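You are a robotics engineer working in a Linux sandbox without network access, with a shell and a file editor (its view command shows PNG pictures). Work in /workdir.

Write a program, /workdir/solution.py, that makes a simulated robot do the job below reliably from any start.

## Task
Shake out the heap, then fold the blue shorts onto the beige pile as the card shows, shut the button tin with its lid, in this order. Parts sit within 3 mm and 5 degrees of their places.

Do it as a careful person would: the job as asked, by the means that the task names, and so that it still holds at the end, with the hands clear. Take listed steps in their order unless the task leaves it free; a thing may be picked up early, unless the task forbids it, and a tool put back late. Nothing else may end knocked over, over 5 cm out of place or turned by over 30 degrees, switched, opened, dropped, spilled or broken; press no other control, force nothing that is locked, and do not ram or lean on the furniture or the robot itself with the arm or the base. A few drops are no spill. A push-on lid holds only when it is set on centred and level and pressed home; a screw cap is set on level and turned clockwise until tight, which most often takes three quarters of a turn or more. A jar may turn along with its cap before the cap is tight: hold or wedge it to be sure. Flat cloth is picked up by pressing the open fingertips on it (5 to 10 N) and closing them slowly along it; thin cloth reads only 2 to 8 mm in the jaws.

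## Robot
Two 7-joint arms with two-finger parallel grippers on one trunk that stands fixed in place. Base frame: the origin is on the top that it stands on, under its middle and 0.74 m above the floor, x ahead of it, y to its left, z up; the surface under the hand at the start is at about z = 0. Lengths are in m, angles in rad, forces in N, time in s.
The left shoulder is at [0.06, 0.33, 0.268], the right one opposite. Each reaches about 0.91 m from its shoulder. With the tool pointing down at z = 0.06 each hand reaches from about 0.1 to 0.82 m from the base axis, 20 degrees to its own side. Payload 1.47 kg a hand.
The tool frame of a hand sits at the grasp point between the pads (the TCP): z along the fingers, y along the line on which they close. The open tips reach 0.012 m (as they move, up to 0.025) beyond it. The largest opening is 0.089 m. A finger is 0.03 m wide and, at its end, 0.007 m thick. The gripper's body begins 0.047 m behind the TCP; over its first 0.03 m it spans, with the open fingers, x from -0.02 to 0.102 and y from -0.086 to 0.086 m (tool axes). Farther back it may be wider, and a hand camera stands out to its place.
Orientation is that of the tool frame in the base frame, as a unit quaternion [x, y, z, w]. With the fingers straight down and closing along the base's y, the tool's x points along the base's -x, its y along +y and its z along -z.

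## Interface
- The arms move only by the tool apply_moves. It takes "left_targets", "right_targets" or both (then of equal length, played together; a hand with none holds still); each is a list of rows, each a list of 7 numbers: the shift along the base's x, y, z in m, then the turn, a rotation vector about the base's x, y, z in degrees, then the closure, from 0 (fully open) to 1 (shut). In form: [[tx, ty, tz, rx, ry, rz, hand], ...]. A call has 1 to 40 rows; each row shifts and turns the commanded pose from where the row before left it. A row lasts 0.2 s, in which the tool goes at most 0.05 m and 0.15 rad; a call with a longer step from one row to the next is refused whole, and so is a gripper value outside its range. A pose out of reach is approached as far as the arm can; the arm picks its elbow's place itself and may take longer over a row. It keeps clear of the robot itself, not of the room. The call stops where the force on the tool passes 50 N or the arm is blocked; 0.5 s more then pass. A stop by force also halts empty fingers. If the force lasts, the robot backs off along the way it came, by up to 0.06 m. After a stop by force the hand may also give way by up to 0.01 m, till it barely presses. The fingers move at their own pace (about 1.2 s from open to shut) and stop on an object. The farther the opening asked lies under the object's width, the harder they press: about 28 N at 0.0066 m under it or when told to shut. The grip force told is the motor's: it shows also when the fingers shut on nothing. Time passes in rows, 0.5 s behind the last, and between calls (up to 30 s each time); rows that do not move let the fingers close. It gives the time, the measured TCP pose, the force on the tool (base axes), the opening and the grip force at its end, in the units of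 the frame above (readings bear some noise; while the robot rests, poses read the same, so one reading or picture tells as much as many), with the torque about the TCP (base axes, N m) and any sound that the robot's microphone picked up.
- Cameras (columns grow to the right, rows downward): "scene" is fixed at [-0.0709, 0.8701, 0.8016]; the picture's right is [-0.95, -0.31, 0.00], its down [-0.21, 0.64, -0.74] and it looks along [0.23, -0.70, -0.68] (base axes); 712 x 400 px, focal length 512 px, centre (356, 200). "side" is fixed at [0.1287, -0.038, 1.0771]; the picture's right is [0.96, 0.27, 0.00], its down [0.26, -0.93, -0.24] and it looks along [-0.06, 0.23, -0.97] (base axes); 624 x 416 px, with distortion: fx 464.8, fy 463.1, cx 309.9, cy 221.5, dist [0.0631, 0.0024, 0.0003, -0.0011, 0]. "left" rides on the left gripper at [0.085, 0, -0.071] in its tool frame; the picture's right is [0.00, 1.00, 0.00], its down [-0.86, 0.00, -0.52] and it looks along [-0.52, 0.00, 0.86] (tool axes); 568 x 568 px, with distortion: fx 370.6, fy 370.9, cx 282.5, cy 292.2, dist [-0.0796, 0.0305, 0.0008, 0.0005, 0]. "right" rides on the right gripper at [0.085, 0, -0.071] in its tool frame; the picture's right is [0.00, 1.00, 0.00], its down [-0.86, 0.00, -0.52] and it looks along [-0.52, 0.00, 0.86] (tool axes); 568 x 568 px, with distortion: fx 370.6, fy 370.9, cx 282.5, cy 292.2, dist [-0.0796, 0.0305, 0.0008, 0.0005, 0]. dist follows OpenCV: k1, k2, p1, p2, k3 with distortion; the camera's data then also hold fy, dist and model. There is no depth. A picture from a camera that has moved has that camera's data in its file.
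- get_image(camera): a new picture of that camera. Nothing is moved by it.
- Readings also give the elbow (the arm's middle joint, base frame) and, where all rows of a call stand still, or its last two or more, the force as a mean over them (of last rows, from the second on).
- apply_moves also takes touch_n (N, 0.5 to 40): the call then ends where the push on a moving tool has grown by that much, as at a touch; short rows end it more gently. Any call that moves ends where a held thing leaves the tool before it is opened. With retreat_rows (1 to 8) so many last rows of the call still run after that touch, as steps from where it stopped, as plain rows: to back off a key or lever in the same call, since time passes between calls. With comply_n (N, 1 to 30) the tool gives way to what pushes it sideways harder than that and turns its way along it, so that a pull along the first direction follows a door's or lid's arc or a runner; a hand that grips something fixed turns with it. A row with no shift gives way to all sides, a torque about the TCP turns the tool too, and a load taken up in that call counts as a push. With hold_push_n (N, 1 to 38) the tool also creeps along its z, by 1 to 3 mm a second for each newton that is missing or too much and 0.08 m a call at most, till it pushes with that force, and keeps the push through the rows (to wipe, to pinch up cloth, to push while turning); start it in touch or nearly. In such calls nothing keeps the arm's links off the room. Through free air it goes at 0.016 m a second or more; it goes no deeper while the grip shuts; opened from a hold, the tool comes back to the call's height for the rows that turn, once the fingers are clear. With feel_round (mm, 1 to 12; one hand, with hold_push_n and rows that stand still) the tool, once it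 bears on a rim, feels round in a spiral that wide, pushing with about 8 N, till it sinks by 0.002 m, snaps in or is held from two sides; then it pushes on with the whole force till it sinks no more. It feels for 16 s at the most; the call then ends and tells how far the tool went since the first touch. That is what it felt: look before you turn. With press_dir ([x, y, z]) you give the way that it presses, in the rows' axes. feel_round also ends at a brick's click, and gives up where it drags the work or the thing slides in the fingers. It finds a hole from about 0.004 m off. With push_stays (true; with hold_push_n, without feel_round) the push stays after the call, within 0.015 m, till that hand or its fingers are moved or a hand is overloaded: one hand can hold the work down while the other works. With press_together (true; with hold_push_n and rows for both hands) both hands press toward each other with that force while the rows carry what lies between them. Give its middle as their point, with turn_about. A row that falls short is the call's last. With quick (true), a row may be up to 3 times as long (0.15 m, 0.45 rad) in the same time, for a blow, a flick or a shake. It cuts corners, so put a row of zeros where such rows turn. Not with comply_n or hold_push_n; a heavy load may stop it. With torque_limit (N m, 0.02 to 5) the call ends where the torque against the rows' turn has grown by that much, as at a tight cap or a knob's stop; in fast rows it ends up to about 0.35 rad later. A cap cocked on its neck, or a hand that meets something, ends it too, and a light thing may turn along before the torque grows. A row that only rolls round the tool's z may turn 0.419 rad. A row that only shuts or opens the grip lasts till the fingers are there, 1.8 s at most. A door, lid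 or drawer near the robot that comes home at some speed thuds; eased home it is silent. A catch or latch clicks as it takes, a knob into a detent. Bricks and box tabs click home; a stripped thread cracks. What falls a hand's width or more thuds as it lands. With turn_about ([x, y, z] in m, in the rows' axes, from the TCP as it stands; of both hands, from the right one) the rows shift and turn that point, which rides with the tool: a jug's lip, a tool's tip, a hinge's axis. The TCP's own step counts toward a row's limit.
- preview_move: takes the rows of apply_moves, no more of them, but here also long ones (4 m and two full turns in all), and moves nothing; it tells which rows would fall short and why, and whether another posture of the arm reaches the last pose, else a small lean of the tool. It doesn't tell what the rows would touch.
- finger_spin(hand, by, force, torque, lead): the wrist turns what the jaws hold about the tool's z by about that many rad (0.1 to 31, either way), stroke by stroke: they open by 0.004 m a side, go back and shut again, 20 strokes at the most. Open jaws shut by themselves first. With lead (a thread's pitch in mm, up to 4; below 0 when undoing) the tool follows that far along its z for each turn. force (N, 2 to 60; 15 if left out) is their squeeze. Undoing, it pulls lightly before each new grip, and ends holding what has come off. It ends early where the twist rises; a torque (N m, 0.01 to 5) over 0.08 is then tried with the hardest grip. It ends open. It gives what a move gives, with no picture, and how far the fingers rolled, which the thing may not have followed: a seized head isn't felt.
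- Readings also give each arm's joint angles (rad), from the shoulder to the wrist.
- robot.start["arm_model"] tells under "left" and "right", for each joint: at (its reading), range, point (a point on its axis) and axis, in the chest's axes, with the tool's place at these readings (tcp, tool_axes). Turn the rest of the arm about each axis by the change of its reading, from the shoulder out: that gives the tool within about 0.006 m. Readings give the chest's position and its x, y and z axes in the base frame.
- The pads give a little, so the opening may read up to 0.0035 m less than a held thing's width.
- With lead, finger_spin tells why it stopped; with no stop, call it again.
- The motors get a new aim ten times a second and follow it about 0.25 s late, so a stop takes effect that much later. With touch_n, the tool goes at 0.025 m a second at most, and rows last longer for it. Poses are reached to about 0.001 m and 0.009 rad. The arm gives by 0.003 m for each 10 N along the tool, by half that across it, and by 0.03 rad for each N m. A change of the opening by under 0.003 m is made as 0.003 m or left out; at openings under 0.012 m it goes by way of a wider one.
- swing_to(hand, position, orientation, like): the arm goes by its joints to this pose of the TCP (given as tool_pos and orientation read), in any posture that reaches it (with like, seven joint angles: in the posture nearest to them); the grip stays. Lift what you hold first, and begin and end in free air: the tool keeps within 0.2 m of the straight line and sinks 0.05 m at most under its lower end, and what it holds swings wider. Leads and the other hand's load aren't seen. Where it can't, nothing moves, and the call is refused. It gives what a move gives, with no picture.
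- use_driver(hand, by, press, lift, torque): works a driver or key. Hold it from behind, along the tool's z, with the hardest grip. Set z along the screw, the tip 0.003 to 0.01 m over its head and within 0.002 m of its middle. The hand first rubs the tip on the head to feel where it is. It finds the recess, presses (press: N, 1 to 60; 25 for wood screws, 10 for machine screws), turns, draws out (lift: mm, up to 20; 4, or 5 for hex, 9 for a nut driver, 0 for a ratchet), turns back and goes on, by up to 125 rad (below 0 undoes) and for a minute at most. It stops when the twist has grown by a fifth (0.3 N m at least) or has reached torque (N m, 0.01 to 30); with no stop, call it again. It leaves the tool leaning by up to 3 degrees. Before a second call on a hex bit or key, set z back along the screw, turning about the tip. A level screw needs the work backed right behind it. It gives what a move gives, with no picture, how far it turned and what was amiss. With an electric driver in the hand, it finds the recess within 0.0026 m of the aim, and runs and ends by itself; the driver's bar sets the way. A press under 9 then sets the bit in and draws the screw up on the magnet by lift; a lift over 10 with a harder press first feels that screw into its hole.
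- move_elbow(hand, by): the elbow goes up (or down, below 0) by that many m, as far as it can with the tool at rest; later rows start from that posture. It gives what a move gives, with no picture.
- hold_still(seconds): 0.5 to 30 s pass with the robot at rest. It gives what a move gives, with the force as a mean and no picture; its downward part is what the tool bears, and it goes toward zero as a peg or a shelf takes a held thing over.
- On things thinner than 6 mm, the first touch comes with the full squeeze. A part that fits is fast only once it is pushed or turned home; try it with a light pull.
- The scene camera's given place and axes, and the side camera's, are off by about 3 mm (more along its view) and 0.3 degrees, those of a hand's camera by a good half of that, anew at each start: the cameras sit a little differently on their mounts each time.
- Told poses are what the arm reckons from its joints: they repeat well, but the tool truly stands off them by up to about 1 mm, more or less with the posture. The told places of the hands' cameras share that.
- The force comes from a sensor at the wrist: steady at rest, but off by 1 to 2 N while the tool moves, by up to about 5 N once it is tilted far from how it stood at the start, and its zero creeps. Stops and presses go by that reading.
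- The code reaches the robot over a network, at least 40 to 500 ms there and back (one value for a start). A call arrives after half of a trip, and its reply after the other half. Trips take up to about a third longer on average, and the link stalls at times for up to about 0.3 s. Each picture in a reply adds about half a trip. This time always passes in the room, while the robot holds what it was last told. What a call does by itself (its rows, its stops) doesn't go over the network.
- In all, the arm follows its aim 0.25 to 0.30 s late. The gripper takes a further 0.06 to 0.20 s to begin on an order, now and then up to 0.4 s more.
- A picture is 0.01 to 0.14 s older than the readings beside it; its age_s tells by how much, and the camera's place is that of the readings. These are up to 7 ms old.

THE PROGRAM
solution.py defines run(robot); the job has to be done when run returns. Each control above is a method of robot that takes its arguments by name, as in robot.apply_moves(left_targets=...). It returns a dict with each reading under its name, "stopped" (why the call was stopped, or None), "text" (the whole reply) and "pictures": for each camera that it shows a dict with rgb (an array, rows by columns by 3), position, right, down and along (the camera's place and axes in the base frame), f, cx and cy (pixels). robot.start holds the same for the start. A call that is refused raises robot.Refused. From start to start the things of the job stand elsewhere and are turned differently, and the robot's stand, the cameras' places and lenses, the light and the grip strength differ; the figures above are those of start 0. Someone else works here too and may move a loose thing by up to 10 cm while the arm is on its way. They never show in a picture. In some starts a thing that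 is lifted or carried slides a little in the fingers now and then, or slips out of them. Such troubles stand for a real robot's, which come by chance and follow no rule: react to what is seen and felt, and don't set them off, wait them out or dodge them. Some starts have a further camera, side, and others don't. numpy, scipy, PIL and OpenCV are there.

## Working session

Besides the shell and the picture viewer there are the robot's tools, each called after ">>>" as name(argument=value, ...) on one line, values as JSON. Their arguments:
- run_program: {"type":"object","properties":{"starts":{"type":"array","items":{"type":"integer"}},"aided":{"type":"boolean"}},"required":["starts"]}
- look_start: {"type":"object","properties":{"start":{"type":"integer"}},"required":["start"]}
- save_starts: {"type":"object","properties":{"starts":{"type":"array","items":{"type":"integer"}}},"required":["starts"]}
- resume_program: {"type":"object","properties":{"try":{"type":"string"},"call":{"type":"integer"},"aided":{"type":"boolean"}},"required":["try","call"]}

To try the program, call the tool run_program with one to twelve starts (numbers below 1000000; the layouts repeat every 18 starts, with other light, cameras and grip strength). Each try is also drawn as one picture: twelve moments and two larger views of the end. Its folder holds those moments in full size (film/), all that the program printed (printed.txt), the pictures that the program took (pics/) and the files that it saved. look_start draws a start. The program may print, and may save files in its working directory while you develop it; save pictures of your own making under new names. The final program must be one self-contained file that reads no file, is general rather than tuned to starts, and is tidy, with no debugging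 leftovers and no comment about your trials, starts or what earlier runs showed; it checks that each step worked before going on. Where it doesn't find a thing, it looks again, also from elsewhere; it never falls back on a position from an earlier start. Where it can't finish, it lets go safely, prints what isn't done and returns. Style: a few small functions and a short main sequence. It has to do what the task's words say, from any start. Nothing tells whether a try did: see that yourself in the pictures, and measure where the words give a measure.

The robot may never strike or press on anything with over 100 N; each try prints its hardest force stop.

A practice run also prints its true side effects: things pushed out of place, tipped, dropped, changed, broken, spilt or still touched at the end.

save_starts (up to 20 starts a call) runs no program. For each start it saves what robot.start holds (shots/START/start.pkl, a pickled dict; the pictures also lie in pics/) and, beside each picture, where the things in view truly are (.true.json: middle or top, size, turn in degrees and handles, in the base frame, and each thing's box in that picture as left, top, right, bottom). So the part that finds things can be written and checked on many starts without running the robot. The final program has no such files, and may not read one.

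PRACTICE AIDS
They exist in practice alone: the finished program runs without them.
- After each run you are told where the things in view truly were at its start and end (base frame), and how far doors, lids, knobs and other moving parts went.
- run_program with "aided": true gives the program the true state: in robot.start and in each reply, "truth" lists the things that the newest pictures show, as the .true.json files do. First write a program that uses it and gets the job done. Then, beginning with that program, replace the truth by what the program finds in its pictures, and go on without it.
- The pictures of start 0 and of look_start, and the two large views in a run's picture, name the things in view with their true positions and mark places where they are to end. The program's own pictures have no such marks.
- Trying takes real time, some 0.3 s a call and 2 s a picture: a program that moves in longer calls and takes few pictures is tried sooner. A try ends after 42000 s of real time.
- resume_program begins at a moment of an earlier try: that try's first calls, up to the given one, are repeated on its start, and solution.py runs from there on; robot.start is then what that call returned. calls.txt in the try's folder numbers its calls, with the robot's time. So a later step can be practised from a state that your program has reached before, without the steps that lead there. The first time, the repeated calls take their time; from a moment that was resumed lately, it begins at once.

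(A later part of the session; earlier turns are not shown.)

```bash
cd /workdir; for f in mock.py dry.py kin.py lib.py mont.py ov.py e_kin.py; do echo "=== $f"; cat $f; done; ls runs
```

```text
=== mock.py
"""kinematic dry run: checks row limits, reach and joint ranges"""
import sys,pickle,json,runpy,numpy as np,cv2
from scipy.spatial.transform import Rotation as Rot
import kin
class Refused(Exception): pass
class Mock:
    Refused=Refused
    def __init__(s,n,truth=None):
        s.start=pickle.load(open(f'shots/{n}/start.pkl','rb')); s.n=n; s.t=0
        s.q={h:np.array(s.start[h+'_joint angles']) for h in('left','right')}
        s.p={h:np.array(s.start[h+'_tool_pos']) for h in s.q}; s.r={h:Rot.from_quat(s.start[h+'_orientation']) for h in s.q}; s.g={h:0 for h in s.q}
        s.truth=truth; s.poly=np.array([[0.2,-0.05],[0.38,-0.08],[0.36,0.18],[0.22,0.2]])
    def reply(s,warn=''):
        d={'stopped':None,'text':warn,'time':s.t,'pictures':{}}
        for h in s.q:
            d.update({h+'_tool_pos':s.p[h].tolist(),h+'_orientation':s.r[h].as_quat().tolist(),h+'_gripper_width':max(0.089*(1-s.g[h]),0.004),h+'_ft_force':[0,0,0],h+'_joint angles':s.q[h].tolist()})
        return d
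    def swing_to(s,hand,position,orientation,like):
        s.p[hand]=np.array(position); s.r[hand]=Rot.from_quat(orientation); s.q[hand],e=kin.ik(hand,s.p[hand],s.r[hand],like); s.t+=3.5
        return s.reply()
    def apply_moves(s,left_targets=None,right_targets=None,quick=False,**kw):
        warn={}; T={h:t for h,t in(('left',left_targets),('right',right_targets)) if t}
        n=len(next(iter(T.values()))); assert n<=40 and all(len(t)==n for t in T.values())
        assert not(quick and 'hold_push_n' in kw)
        for i in range(n):
            for h,t in T.items():
                r=np.array(t[i]); k=3 if quick else 1
                assert np.linalg.norm(r[:3])<=0.05*k+1e-9 and np.radians(np.linalg.norm(r[3:6]))<=0.15*k+1e-9 and 0<=r[6]<=1,r
                s.p[h]=s.p[h]+r[:3]; s.r[h]=Rot.from_rotvec(r[3:6],degrees=True)*s.r[h]; s.g[h]=r[6]
                if np.abs(r[:6]).max()>1e-9:
                    q0=s.q[h].copy()
                    s.q[h],e=kin.ik(h,s.p[h],s.r[h],q0)
                    if e>0.02: warn[h]=f'REACH {h} {e:.2f} at {np.round(s.p[h],2)} q{np.round(s.q[h],1)}'
            d=s.clear()
            if d[0]<0.0: warn['c']=f'CLOSE {d[0]:.3f} {d[1]}'
        s.t+=0.2*n+0.8
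        return s.reply(' '.join(warn.values()))
    def balls(s,h):
        p,R,P=kin.fk(h,s.q[h],True); B=[]
        for a,b,r,nm in((P[0]-[0,0,0.25],P[1],0.065,'base'),(P[1],P[3],0.06,'upper'),(P[3],P[4],0.055,'fore'),(P[4],p-0.247*R[:,2],0.055,'wrist'),(p-0.247*R[:,2],p-0.07*R[:,2],0.045,'hand'),(p+R@[0.03,0,-0.08],p+R@[0.09,0,-0.07],0.02,'cam'),(p-0.05*R[:,2],p+0.015*R[:,2],0.02,'finger')):
            B+=[(a+(b-a)*t,r,nm) for t in np.linspace(0,1,5)]
        return B
    def clear(s):
        a,b=s.balls('left'),s.balls('right')
        D=np.linalg.norm(np.array([x[0] for x in a])[:,None]-np.array([x[0] for x in b])[None],axis=2)-np.array([x[1] for x in a])[:,None]-np.array([x[1] for x in b])[None]
        i,j=np.unravel_index(D.argmin(),D.shape); return D.min(),(a[i][2],b[j][2])
    def get_image(s,camera):
        s.t+=0.35; p=dict(s.start['pictures'][camera])
        if camera in s.q:
            R=s.r[camera]; p.update(position=s.p[camera]+R.apply([0.085,0,-0.071]),right=R.apply([0,1,0]),down=R.apply([-0.857,0,-0.515]),along=R.apply([-0.515,0,0.857]))
            from lib import proj
            im=np.full((568,568,3),(160,90,40),np.uint8)
            o='left' if camera=='right' else 'right'
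            P=np.c_[s.poly,np.zeros(len(s.poly))]
            if s.p[o][2]>0.65: P=s.p[o]+np.array([[0,0,0],[0.1,0,-0.3],[0,0,-0.6],[-0.1,0,-0.3]])
            cv2.fillPoly(im,[np.clip(proj(p,P),-2000,2000).astype(np.int32)],(90,105,130)); p['rgb']=im
        out={'pictures':{camera:p},'text':'taken','stopped':None}
        if s.truth: out['truth']=s.truth(s)
        return out
    def hold_still(s,seconds): s.t+=seconds; return s.reply()
=== dry.py
import sys,runpy,json,numpy as np
from mock import Mock
G=runpy.run_path('solution.py')
n=int(sys.argv[1])
base=json.load(open(f'shots/{n}/pics/000_scene.true.json'))['things'][0]
import inspect
def truth(s):
    t=dict(base); tag=[f.frame.f_locals.get('tag') for f in inspect.stack() if f.function=='true']
    tag=tag[0] if tag else ''
    H=t['own_corners'][:2]
    if tag in('taut','shaken'): t['own_corners']=H+[s.p['left'].tolist(),s.p['right'].tolist()]
    if tag=='F0': t['own_corners']=H+[[0.14,0.2,0],[0.14,-0.18,0]]; t['neck']=[0.14,0.01,0]
    if tag=='half': t['own_corners']=H+[[0.2,-0.1,0],[0.2,-0.1,0]]; t['neck']=[0.39,-0.1,0]
    if tag=='F1': t['neck']=[0.45,-0.1,0]
    return [t,{'name':'folded shorts','centre':[0.31,-0.35,0.032],'yaw':90},{'name':'red button tin','centre':[0.28,0.46,0.018]},{'name':'button tin lid','centre':[0.4,0.46,0.018]}]
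G['run'](Mock(n,truth))
=== kin.py
import pickle,numpy as np
from scipy.spatial.transform import Rotation as Rot
from scipy.optimize import least_squares
from base import down
S0=pickle.load(open('shots/0/start.pkl','rb')); M=S0['arm_model']; CH=np.array(S0['chest position'])
def fk(h,q,allp=False):
    m=M[h]; R=np.eye(3); t=np.zeros(3); pts=[]
    for i in range(7):
        p=np.array(m['point'][i]); pts.append(R@p+t+CH)
        Ri=Rot.from_rotvec(np.array(m['axis'][i])*(q[i]-m['at'][i])).as_matrix()
        t=t+R@(p-Ri@p); R=R@Ri
    pos=R@np.array(m['tcp'])+t+CH; Rt=R@np.array(m['tool_axes']).T
    return (pos,Rt,np.array(pts)) if allp else (pos,Rt)
def ik(h,pos,rot,q0,w=0.01):
    rg=np.array(M[h]['range']); q0=np.clip(np.array(q0,float),rg[:,0]+.01,rg[:,1]-.01)
    def f(q):
        p,R=fk(h,q); return np.r_[(p-pos)*5,Rot.from_matrix(R@rot.as_matrix().T).as_rotvec(),w*0.3*(q-q0),0.01*(q[2])]
    r=least_squares(f,q0,bounds=(rg[:,0],rg[:,1])); return r.x,np.linalg.norm(r.fun[:6])
=== lib.py
import pickle,json,glob,numpy as np,cv2
from mont import mont
def proj(p,P):
    P=np.asarray(P,float); d=P-np.asarray(p['position'])
    x=d@np.asarray(p['right']);y=d@np.asarray(p['down']);z=d@np.asarray(p['along'])
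    z=np.where(z<1e-3,1e-3,z)
    x=x/z;y=y/z
    if 'dist' in p:
        k1,k2,p1,p2,k3=p['dist']; r=np.minimum(x*x+y*y,4); s=1+k1*r+k2*r*r+k3*r**3
        x,y=x*s+2*p1*x*y+p2*(r+2*x*x), y*s+p1*(r+2*y*y)+2*p2*x*y
    return np.stack([p['cx']+p['f']*x,p['cy']+p.get('fy',p['f'])*y],-1)
def ortho(p,x0,x1,y0,y1,res=0.001,z=0.0):
    # picture: up = +x, left = +y
    xs=np.arange(x1,x0,-res); ys=np.arange(y1,y0,-res)
    X,Y=np.meshgrid(xs,ys,indexing='ij')
    uv=proj(p,np.stack([X,Y,np.full_like(X,z)],-1)).astype(np.float32)
    return cv2.remap(p['rgb'],uv[...,0],uv[...,1],cv2.INTER_CUBIC)
def loadpic(f):
    p=json.load(open(f[:-4]+'.json')); p['rgb']=cv2.imread(f)[:,:,::-1].copy(); return p
def starts(n=18): return [pickle.load(open(f'shots/{i}/start.pkl','rb')) for i in range(n)]
=== mont.py
import sys,pickle,numpy as np,cv2
def mont(ims,cols,size=None,labels=None):
    out=[]
    for i,im in enumerate(ims):
        if size: 
            s=min(size[0]/im.shape[1],size[1]/im.shape[0])
            r=cv2.resize(im,None,fx=s,fy=s,interpolation=cv2.INTER_AREA if s<1 else cv2.INTER_CUBIC)
            t=np.zeros((size[1],size[0],3),np.uint8); t[:r.shape[0],:r.shape[1]]=r[:size[1],:size[0]]; im=t
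        im=np.ascontiguousarray(im)
        if labels: cv2.putText(im,str(labels[i]),(4,16),0,0.55,(255,255,255),2)
        out.append(im)
    while len(out)%cols: out.append(np.zeros_like(out[0]))
    return np.vstack([np.hstack(out[i:i+cols]) for i in range(0,len(out),cols)])
if __name__=='__main__':
    # mont.py out cols w h files...
    o,c,w,h=sys.argv[1],int(sys.argv[2]),int(sys.argv[3]),int(sys.argv[4])
    fs=sys.argv[5:]
    cv2.imwrite(o,mont([cv2.imread(f) for f in fs],c,(w,h),['/'.join(f.split('/')[-3:])[-30:] for f in fs]))
=== ov.py
from lib import *
import sys
def view(f,box,res=0.0005,z=0.005,enh=True):
    p=loadpic(f); x0,x1,y0,y1=box
    o=ortho(p,x0,x1,y0,y1,res,z).astype(np.float32)
    if enh:
        g=np.log(o.mean(2)+5); d=cv2.GaussianBlur(g,(0,0),0.0007/res)-cv2.GaussianBlur(g,(0,0),0.005/res)
        m=o[...,2]>o[...,0]
        o=o*np.exp(np.clip(d,-0.15,0.15)*2.5*m)[...,None]*(115/np.median(o[m]) if m.any() else 1)
    o=np.ascontiguousarray(np.clip(o,0,255).astype(np.uint8)[...,::-1])
    for x in np.arange(np.ceil(x0*20)/20,x1,0.05):
        for y in np.arange(np.ceil(y0*20)/20,y1,0.05): cv2.circle(o,(int((y1-y)/res),int((x1-x)/res)),1,(255,255,255),-1)
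    for x in np.arange(np.ceil(x0*10)/10,x1,0.1): cv2.putText(o,'%.1f'%x,(2,int((x1-x)/res)+4),0,0.4,(255,255,255))
    for y in np.arange(np.ceil(y0*10)/10,y1,0.1): cv2.putText(o,'%.1f'%y,(int((y1-y)/res)-10,o.shape[0]-4),0,0.4,(255,255,255))
    return o
if __name__=='__main__':
    box=eval(sys.argv[1]); res=float(sys.argv[2]); cols=int(sys.argv[3]); fs=sys.argv[4:]
    cv2.imwrite('v/a.png',mont([view(f,box,res) for f in fs],cols,None,[f[5:].replace('pics/','') for f in fs]))
=== e_kin.py

def look_state(hand, x, y, z=0.40):
    yaw = bearing(np.array([x, y]) - SHOULDER[hand][:2]) * 0.5
    return dict(at=[x, y, z], yaw=yaw, lean=31 * heading(yaw), gap=FULL)


def as_state(d):
    return [*d["at"], d["yaw"], *d["lean"], d["gap"]]


class Q(Dbg):
    def note(self, hands, options):
        L = self.now
        out = f"t{L['time']:.0f}"
        for h in hands:
            e = self.tcp(h) - self.sent[h][0]
            a = (Rot.from_quat(L[h + "_orientation"]) * self.sent[h][1].inv()).magnitude()
            out += f" {h[0]} q{np.round(L[h+'_joint angles'][:4],1).tolist()}".replace(", ", ",")
            if np.linalg.norm(e) > 0.006 or a > 0.05:
                out += f" OFF {np.round(e,3).tolist()} {a:.2f}"
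        extra = [l[:150] for l in L["text"].split("\n") if not l.startswith(("left_", "right_", "chest", "time", "left joints", "right joints"))]
        print(out, *extra)


def run(robot):
    A = Q(robot)
    A.swing("right", as_state(look_state("right", 0.33, -0.36, 0.36)))
    k, (ex, ey), size = find_pile(A.picture("right"))
    A.swing("left", as_state(look_state("left", 0.30, 0.12, 0.42)))
    a = bearing(ey); c = k - 0.139 * ex + 0.1585 * ey
    print(np.round(c, 3), a)
    def pair(u, z, lean):
        return {"left": dict(at=[*(c + u * ex + 0.10 * ey), z], yaw=a, lean=-lean * ex, gap=0.005), "right": dict(at=[*(c + u * ex - 0.138 * ey), z], yaw=a - 180, lean=-lean * ex, gap=0.005)}
    A.move({"left": dict(at=[0.42, 0.2, 0.3], yaw=90, lean=[0, 0]), "right": dict(at=[0.42, -0.04, 0.3], yaw=-90, lean=[0, 0])}, speed=0.08)
    A.move(pair(0.0, 0.40, 0), speed=0.08)
    A.move(pair(-0.145, 0.37, 20)); A.true("", ("scene", "side")) if 0 else [A.picture(k) for k in robot.start["pictures"] if k in ("scene", "side")]
    A.move(pair(-0.13, 0.32, 20), pair(0.0, 0.22, 20))
    A.move(pair(0.135, 0.08, 20)); A.picture("scene")
    A.move(pair(0.135, 0.2, 0))
    A.move({"left": dict(at=[0.3, 0.15, 0.3]), "right": dict(at=[0.3, -0.02, 0.3])}, speed=0.08)
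    A.move({"left": dict(at=[0.16, 0.14, 0.14]), "right": dict(at=[0.16, -0.025, 0.14])}); [A.picture(k) for k in robot.start["pictures"] if k in ("scene", "side")]
    A.move({"left": dict(at=[0.3, 0.3, 0.3]), "right": look_state("right", 0.33, -0.36, 0.3)}, speed=0.08)
    A.move({"right": dict(at=[*(c - 0.27 * ey + 0.02 * ex), 0.16], yaw=-100, lean=[0, 0])}, {"right": dict(at=[*(c - 0.23 * ey - 0.03 * ex), 0.045], yaw=-100, lean=30 * ey)})
    A.picture("right")
    A.move({"right": dict(at=[*(c - 0.22 * ey - 0.12 * ex), 0.045], yaw=-125, lean=30 * heading(55))})
    A.picture("right")
002_start6
003_start6
004_start0
004_start1
004_start2
004_start3
004_start4
004_start5
006_start1
006_start11
006_start13
006_start14
006_start17
006_start22
006_start3
006_start31
006_start4
006_start6
006_start8
006_start9
007_start0
007_start1
008_start2
008_start3
009_start13
009_start8
009_start9
```

View /workdir/start0/pics/000_scene.png

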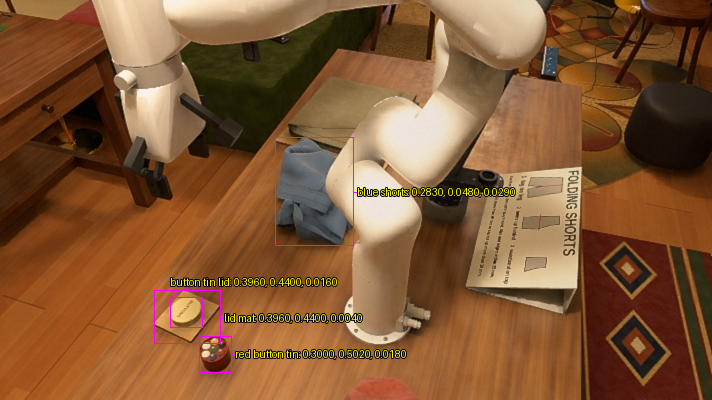

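```bash
cd /workdir; ls start0/pics pics v; cat shots/0/pics/000_scene.true.json | head -c 2500; echo; ls runs/006_start9 runs/006_start9/pics | head -80; ls runs/009_start13/pics
```

```text
pics:

start0/pics:
000_left.json
000_left.png
000_right.json
000_right.png
000_scene.json
000_scene.png
000_side.json
000_side.png

v:
a.png
b.png
card.png
sc0.png
sc9.png
side.png
{"time_s": 0.0, "things": [{"name": "blue shorts", "centre": [0.283, 0.048, 0.029], "corners": [[0.189, -0.01, 0.029], [0.385, -0.102, 0.038], [0.335, 0.183, 0.011], [0.184, 0.184, 0.003]], "top_z": 0.088, "own_corners": [[0.33, 0.019, 0.001], [0.309, 0.113, 0.001], [0.295, 0.149, 0.036], [0.327, 0.046, 0.003]], "lies_open": 0.2, "neck": [0.265, 0.134, 0.042], "box": [275, 137, 353, 245]}, {"name": "red button tin", "centre": [0.3, 0.502, 0.018], "size": [0.048, 0.048, 0.036], "yaw": 54.0, "tilt": 0, "foot_top_z": [0.0, 0.036], "box": [199, 336, 231, 372]}, {"name": "button tin lid", "centre": [0.396, 0.44, 0.016], "size": [0.055, 0.055, 0.016], "yaw": 83.0, "tilt": 0, "foot_top_z": [0.008, 0.025], "box": [170, 297, 202, 327]}, {"name": "lid mat", "centre": [0.396, 0.44, 0.004], "size": [0.085, 0.085, 0.008], "yaw": 83.0, "tilt": 0, "foot_top_z": [0.0, 0.008], "box": [154, 290, 220, 343]}]}
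runs/006_start9:
calls.txt
film
film.png
pics
printed.txt
solution.py

runs/006_start9/pics:
000_left.json
000_left.png
000_right.json
000_right.png
000_scene.json
000_scene.png
000_side.json
000_side.png
002_right.json
002_right.png
005_left.json
005_left.png
010_scene.json
010_scene.png
011_right.json
011_right.png
017_scene.json
017_scene.png
018_left.json
018_left.png
019_right.json
019_right.png
021_scene.json
021_scene.png
025_scene.json
025_scene.png
026_side.json
026_side.png
027_left.json
027_left.png
028_right.json
028_right.png
034_scene.json
034_scene.png
035_side.json
035_side.png
039_scene.json
039_scene.png
040_side.json
040_side.png
041_left.json
041_left.png
042_right.json
042_right.png
047_scene.json
047_scene.png
048_left.json
048_left.png
049_right.json
049_right.png
000_left.json
000_left.png
000_right.json
000_right.png
000_scene.json
000_scene.png
000_side.json
000_side.png
002_right.json
002_right.png
009_scene.json
009_scene.png
010_side.json
010_side.png
014_scene.json
014_scene.png
019_scene.json
019_scene.png
020_side.json
020_side.png
024_right.json
024_right.png
026_right.json
026_right.png
```

View /workdir/v/card.png

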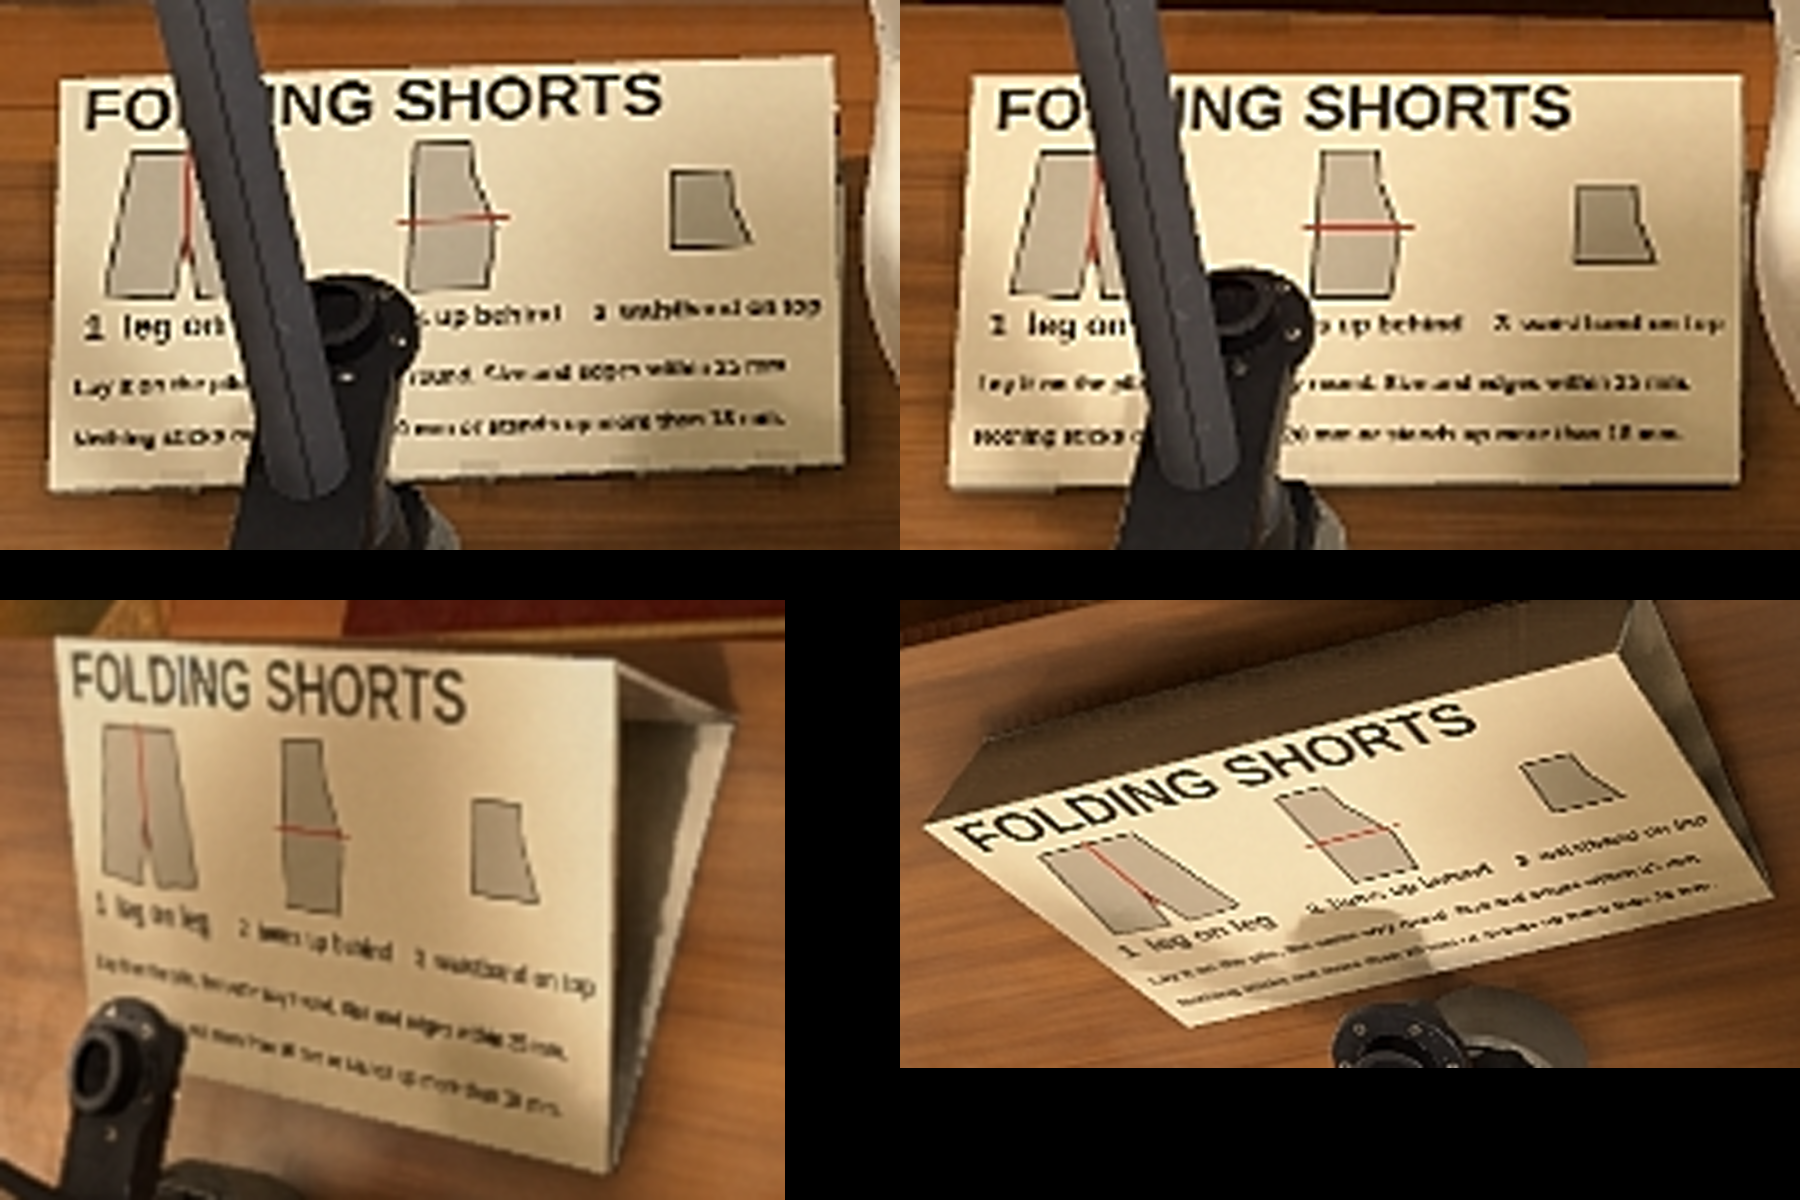

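```bash
cd /workdir; python3 ov.py 0.12,0.52,-0.56,-0.10 0.0006 2 runs/009_start13/pics/002_right.png runs/009_start9/pics/002_right.png; python3 - <<'E'
import cv2
a=cv2.imread('/workdir/runs/009_start13/pics/024_right.png')[::-1,::-1]; b=cv2.imread('/workdir/runs/009_start13/pics/026_right.png')[::-1,::-1]
import numpy as np
cv2.imwrite('/workdir/v/b.png',cv2.resize(np.hstack([a,b]),None,fx=1.5,fy=1.5,interpolation=cv2.INTER_CUBIC))
E
```

```text
(no output)
```

View /workdir/v/a.png

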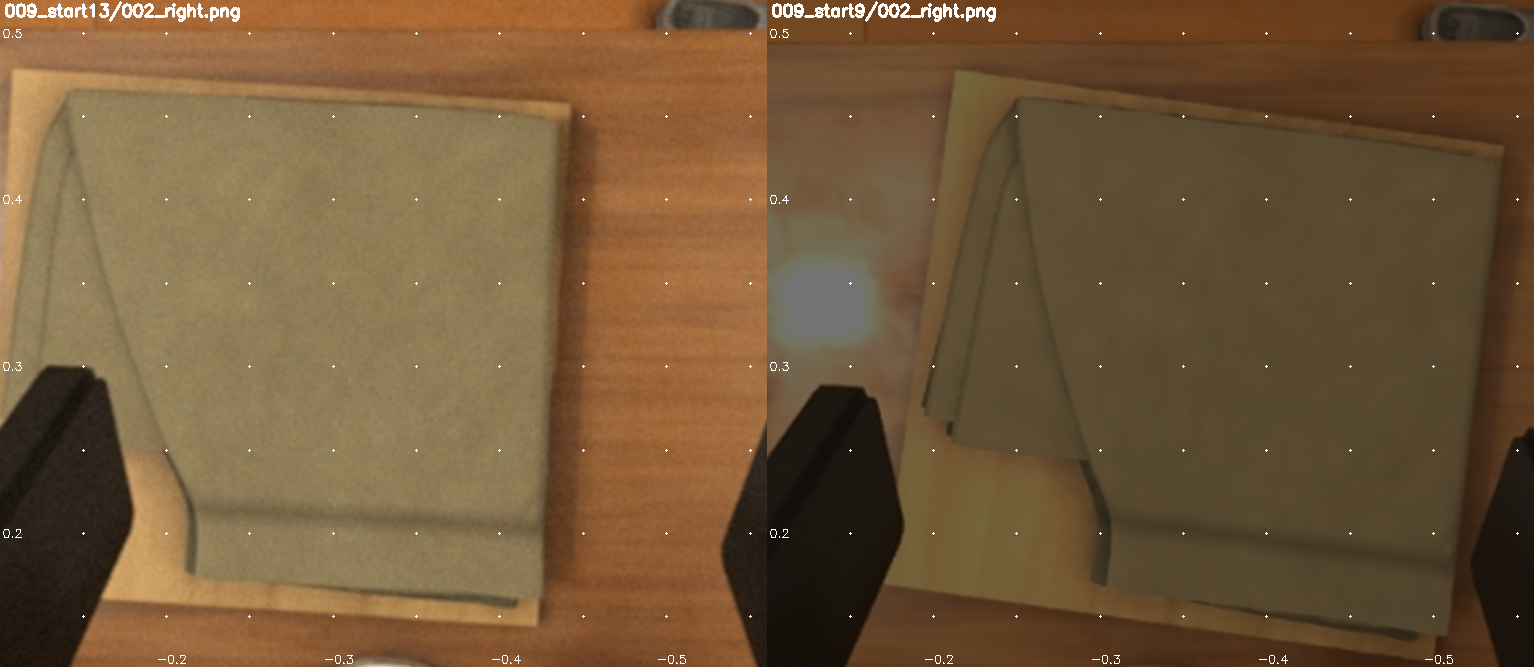

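View /workdir/v/b.png

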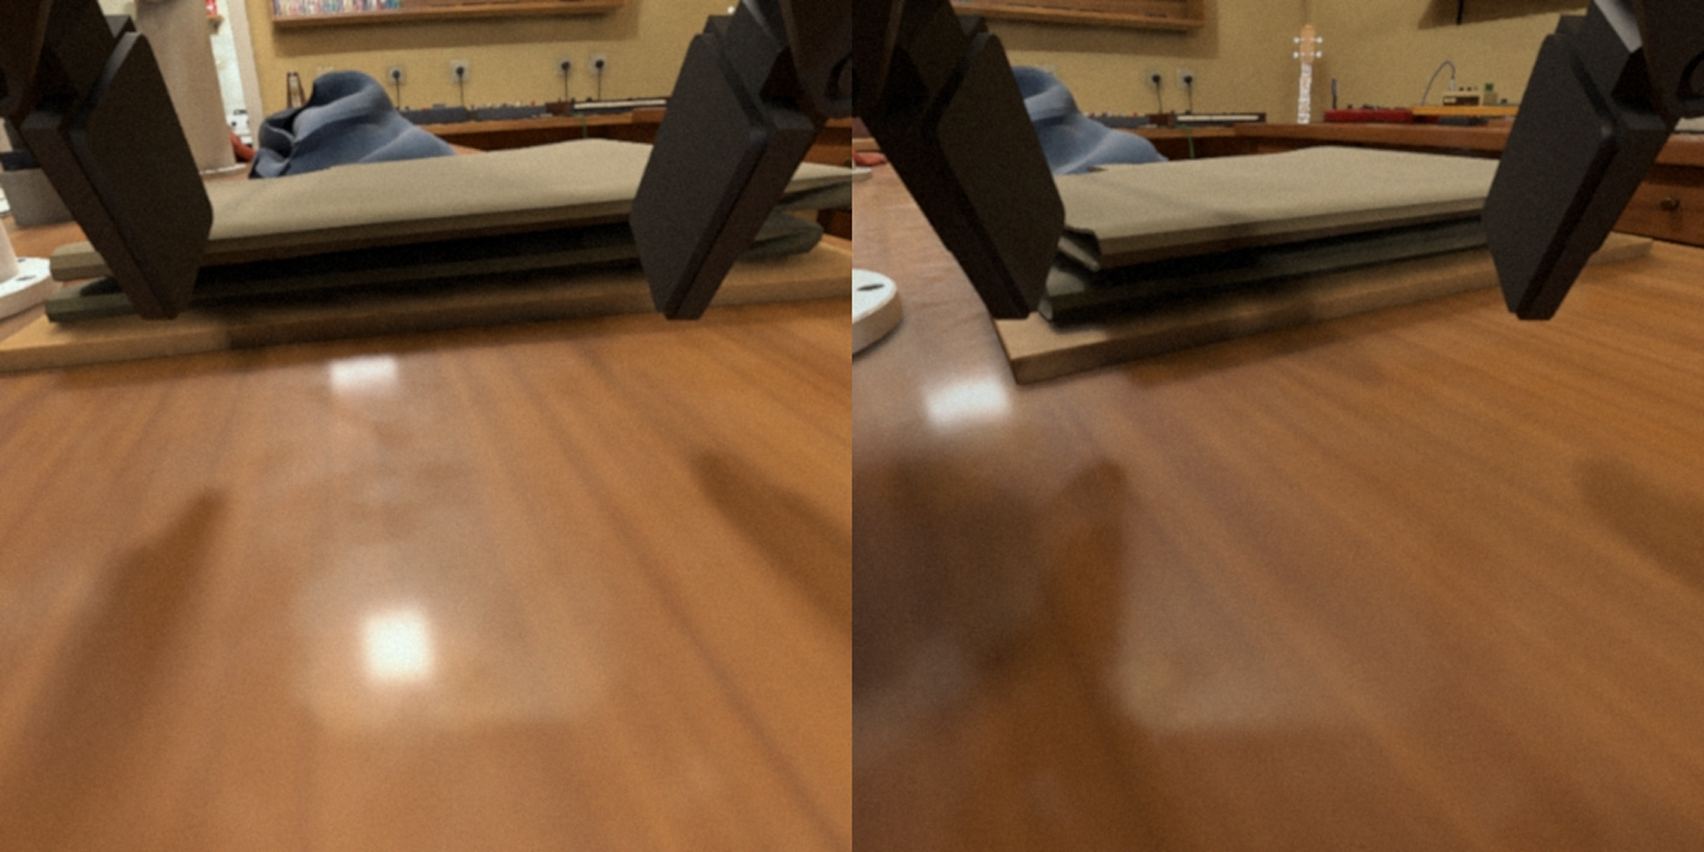

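```bash
cd /workdir; for s in 9 4 ; do grep -n "TRUE" runs/006_start$s/printed.txt | cut -c1-230; done; python3 ov.py 0.08,0.56,-0.36,0.40 0.001 2 runs/006_start9/pics/027_left.png runs/006_start9/pics/028_right.png runs/006_start4/pics/027_left.png runs/006_start4/pics/028_right.png
```

```text
2:start TRUE [[0.333, 0.023, 0.001], [0.321, 0.154, 0.002], [0.218, 0.158, 0.006], [0.196, 0.008, 0.004]] neck [0.26, 0.102, 0.001] open 0.18 top 0.112 {'corners': [[0.24, -0.07, 0.002], [0.382, -0.022, 0.026], [0.323, 0.188, 0.01
6:one TRUE [[0.332, 0.028, 0.001], [0.321, 0.313, 0.065], [0.267, 0.271, 0.106], [0.185, 0.061, 0.002]] neck [0.302, 0.163, 0.004] open 0.22 top 0.138 {'corners': [[0.231, -0.058, 0.001], [0.372, -0.003, 0.036], [0.344, 0.325, 0.0
11:taut TRUE [[0.361, -0.132, 0.101], [0.299, 0.28, 0.5], [0.328, 0.22, 0.546], [0.328, -0.12, 0.56]] neck [0.278, 0.037, 0.498] open 0.16 top 0.578 {'corners': [[0.297, -0.168, 0.355], [0.387, -0.138, 0.113], [0.345, 0.307, 0.495
13:shaken TRUE [[0.341, -0.133, 0.1], [0.299, 0.273, 0.497], [0.328, 0.217, 0.546], [0.328, -0.117, 0.561]] neck [0.275, 0.037, 0.493] open 0.16 top 0.578 {'corners': [[0.299, -0.179, 0.26], [0.367, -0.135, 0.112], [0.346, 0.304, 
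16:F0 TRUE [[0.539, -0.165, -0.101], [0.187, 0.257, 0.002], [0.149, 0.183, 0.011], [0.147, -0.163, 0.015]] neck [0.148, -0.003, 0.001] open 0.58 top 0.039 {'corners': [[0.507, -0.217, -0.012], [0.533, 0.043, -0.05], [0.164, 0.283,
17:F0 TRUE [[0.539, -0.165, -0.101], [0.187, 0.257, 0.002], [0.149, 0.183, 0.011], [0.147, -0.163, 0.015]] neck [0.148, -0.003, 0.001] open 0.58 top 0.039 {'corners': [[0.507, -0.217, -0.012], [0.533, 0.043, -0.05], [0.164, 0.283,
21:centre line TRUE [[0.15, 0.277, 0.14], [0.276, 0.183, 0.002], [0.237, -0.094, 0.191], [0.23, -0.05, 0.163]] neck [0.226, 0.039, 0.056] open 0.17 top 0.367 {'corners': [[0.218, -0.111, 0.346], [0.24, -0.101, 0.243], [0.21, 0.31,
24:F1 TRUE [[0.241, 0.276, 0.004], [0.276, 0.182, 0.002], [0.302, -0.111, 0.001], [0.318, -0.063, 0.004]] neck [0.22, 0.044, 0.003] open 0.44 top 0.05 {'corners': [[0.174, -0.042, 0.007], [0.468, -0.098, 0.011], [0.419, 0.312, 0.0
25:F1 TRUE [[0.241, 0.276, 0.004], [0.276, 0.182, 0.002], [0.302, -0.111, 0.001], [0.318, -0.063, 0.004]] neck [0.22, 0.044, 0.003] open 0.44 top 0.05 {'corners': [[0.174, -0.042, 0.007], [0.468, -0.098, 0.011], [0.419, 0.312, 0.0
29:empty TRUE [[0.239, 0.276, 0.002], [0.276, 0.182, 0.002], [0.302, -0.111, 0.001], [0.318, -0.063, 0.004]] neck [0.22, 0.044, 0.003] open 0.45 top 0.05 {'corners': [[0.174, -0.042, 0.007], [0.468, -0.098, 0.011], [0.419, 0.326, 
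2:start TRUE [[0.333, 0.024, 0.001], [0.321, 0.154, 0.002], [0.218, 0.158, 0.006], [0.196, 0.008, 0.004]] neck [0.26, 0.102, 0.001] open 0.18 top 0.112 {'corners': [[0.24, -0.07, 0.002], [0.382, -0.022, 0.026], [0.323, 0.188, 0.01
6:one TRUE [[0.333, 0.025, 0.001], [0.322, 0.304, 0.063], [0.267, 0.271, 0.106], [0.186, 0.05, 0.002]] neck [0.299, 0.158, 0.004] open 0.22 top 0.137 {'corners': [[0.237, -0.066, 0.001], [0.369, -0.016, 0.028], [0.348, 0.315, 0.09
11:taut TRUE [[0.35, -0.122, 0.096], [0.302, 0.286, 0.508], [0.328, 0.218, 0.546], [0.328, -0.119, 0.56]] neck [0.278, 0.037, 0.496] open 0.15 top 0.578 {'corners': [[0.376, -0.129, 0.107], [0.337, 0.292, 0.446], [0.3, 0.311, 0.54
13:shaken TRUE [[0.345, -0.122, 0.096], [0.303, 0.283, 0.508], [0.328, 0.215, 0.546], [0.328, -0.116, 0.56]] neck [0.275, 0.037, 0.493] open 0.16 top 0.578 {'corners': [[0.371, -0.127, 0.108], [0.342, 0.291, 0.447], [0.3, 0.308, 0
16:F0 TRUE [[0.539, -0.168, -0.102], [0.185, 0.26, 0.002], [0.149, 0.18, 0.012], [0.148, -0.161, 0.017]] neck [0.154, -0.004, 0.001] open 0.58 top 0.04 {'corners': [[0.138, -0.159, 0.02], [0.507, -0.221, -0.014], [0.376, 0.224, 0.
17:F0 TRUE [[0.539, -0.168, -0.102], [0.185, 0.26, 0.002], [0.149, 0.18, 0.012], [0.148, -0.161, 0.017]] neck [0.154, -0.004, 0.001] open 0.58 top 0.04 {'corners': [[0.138, -0.159, 0.02], [0.507, -0.221, -0.014], [0.376, 0.224, 0.
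21:empty TRUE [[0.542, -0.168, -0.1], [0.181, 0.251, 0.002], [0.142, 0.162, 0.013], [0.148, -0.142, 0.041]] neck [0.15, -0.019, 0.002] open 0.57 top 0.079 {'corners': [[0.502, -0.224, 0.0], [0.535, 0.041, -0.048], [0.159, 0.272, 0
```

View /workdir/v/a.png

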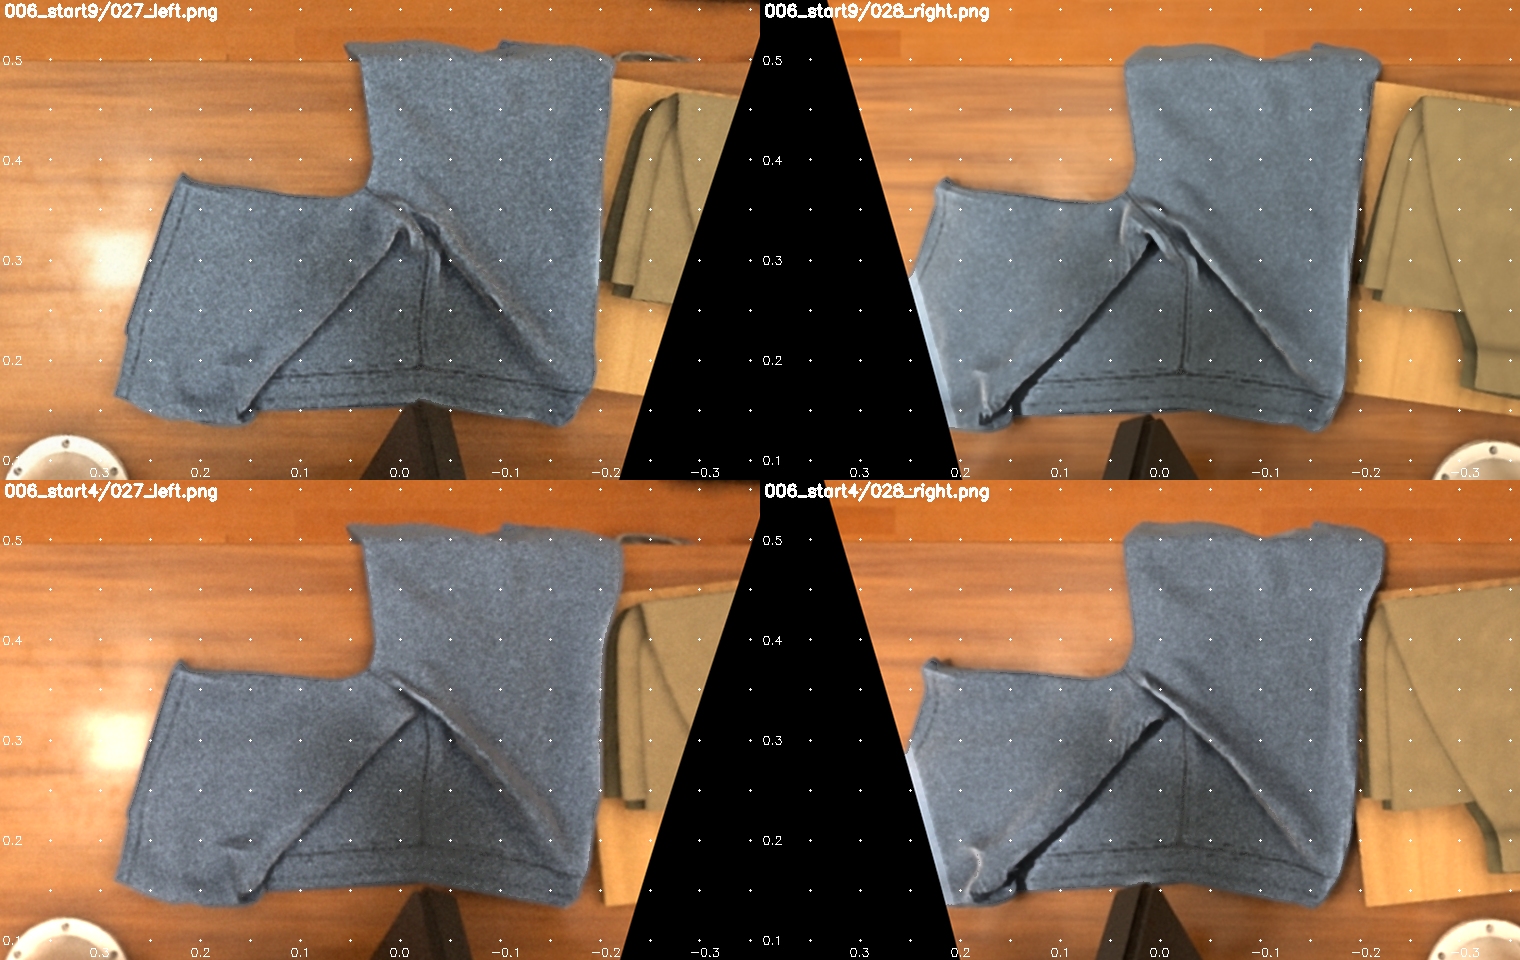

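```bash
cd /workdir; for s in 6 22 1 31 3 14 0 8 11 13 17; do echo -n "$s: "; ls runs/006_start$s/pics 2>/dev/null | grep -E "(left|right).png" | tr '\n' ' '; echo; done; python3 ov.py 0.10,0.52,-0.18,0.30 0.001 4 runs/006_start{1,6,9,13}/pics/005_left.png runs/006_start{1,3,6,22}/pics/014_right.png
```

```text
6: 000_left.png 000_right.png 002_right.png 005_left.png 011_right.png 014_right.png 021_left.png 025_left.png 034_left.png 035_right.png 038_left.png 039_right.png 045_left.png 046_right.png 
22: 000_left.png 000_right.png 002_right.png 005_left.png 011_right.png 014_right.png 022_left.png 026_left.png 035_left.png 036_right.png 039_left.png 040_right.png 046_left.png 047_right.png 
1: 000_left.png 000_right.png 002_right.png 005_left.png 011_right.png 014_right.png 021_left.png 025_left.png 034_left.png 035_right.png 038_left.png 039_right.png 045_left.png 046_right.png 
31: 000_left.png 000_right.png 002_right.png 005_left.png 011_right.png 014_right.png 021_left.png 025_left.png 034_left.png 035_right.png 038_left.png 039_right.png 045_left.png 046_right.png 
3: 000_left.png 000_right.png 002_right.png 005_left.png 011_right.png 014_right.png 021_left.png 025_left.png 034_left.png 035_right.png 038_left.png 039_right.png 046_left.png 047_right.png 
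14: 000_left.png 000_right.png 002_right.png 005_left.png 011_right.png 014_right.png 021_left.png 025_left.png 034_left.png 035_right.png 038_left.png 039_right.png 046_left.png 047_right.png 
0: 
8: 000_left.png 000_right.png 002_right.png 005_left.png 011_right.png 019_left.png 020_right.png 
11: 000_left.png 000_right.png 002_right.png 005_left.png 011_right.png 019_left.png 020_right.png 
13: 000_left.png 000_right.png 002_right.png 005_left.png 011_left.png 
17: 000_left.png 000_right.png 002_right.png 005_left.png 011_right.png 019_left.png 020_right.png 
```

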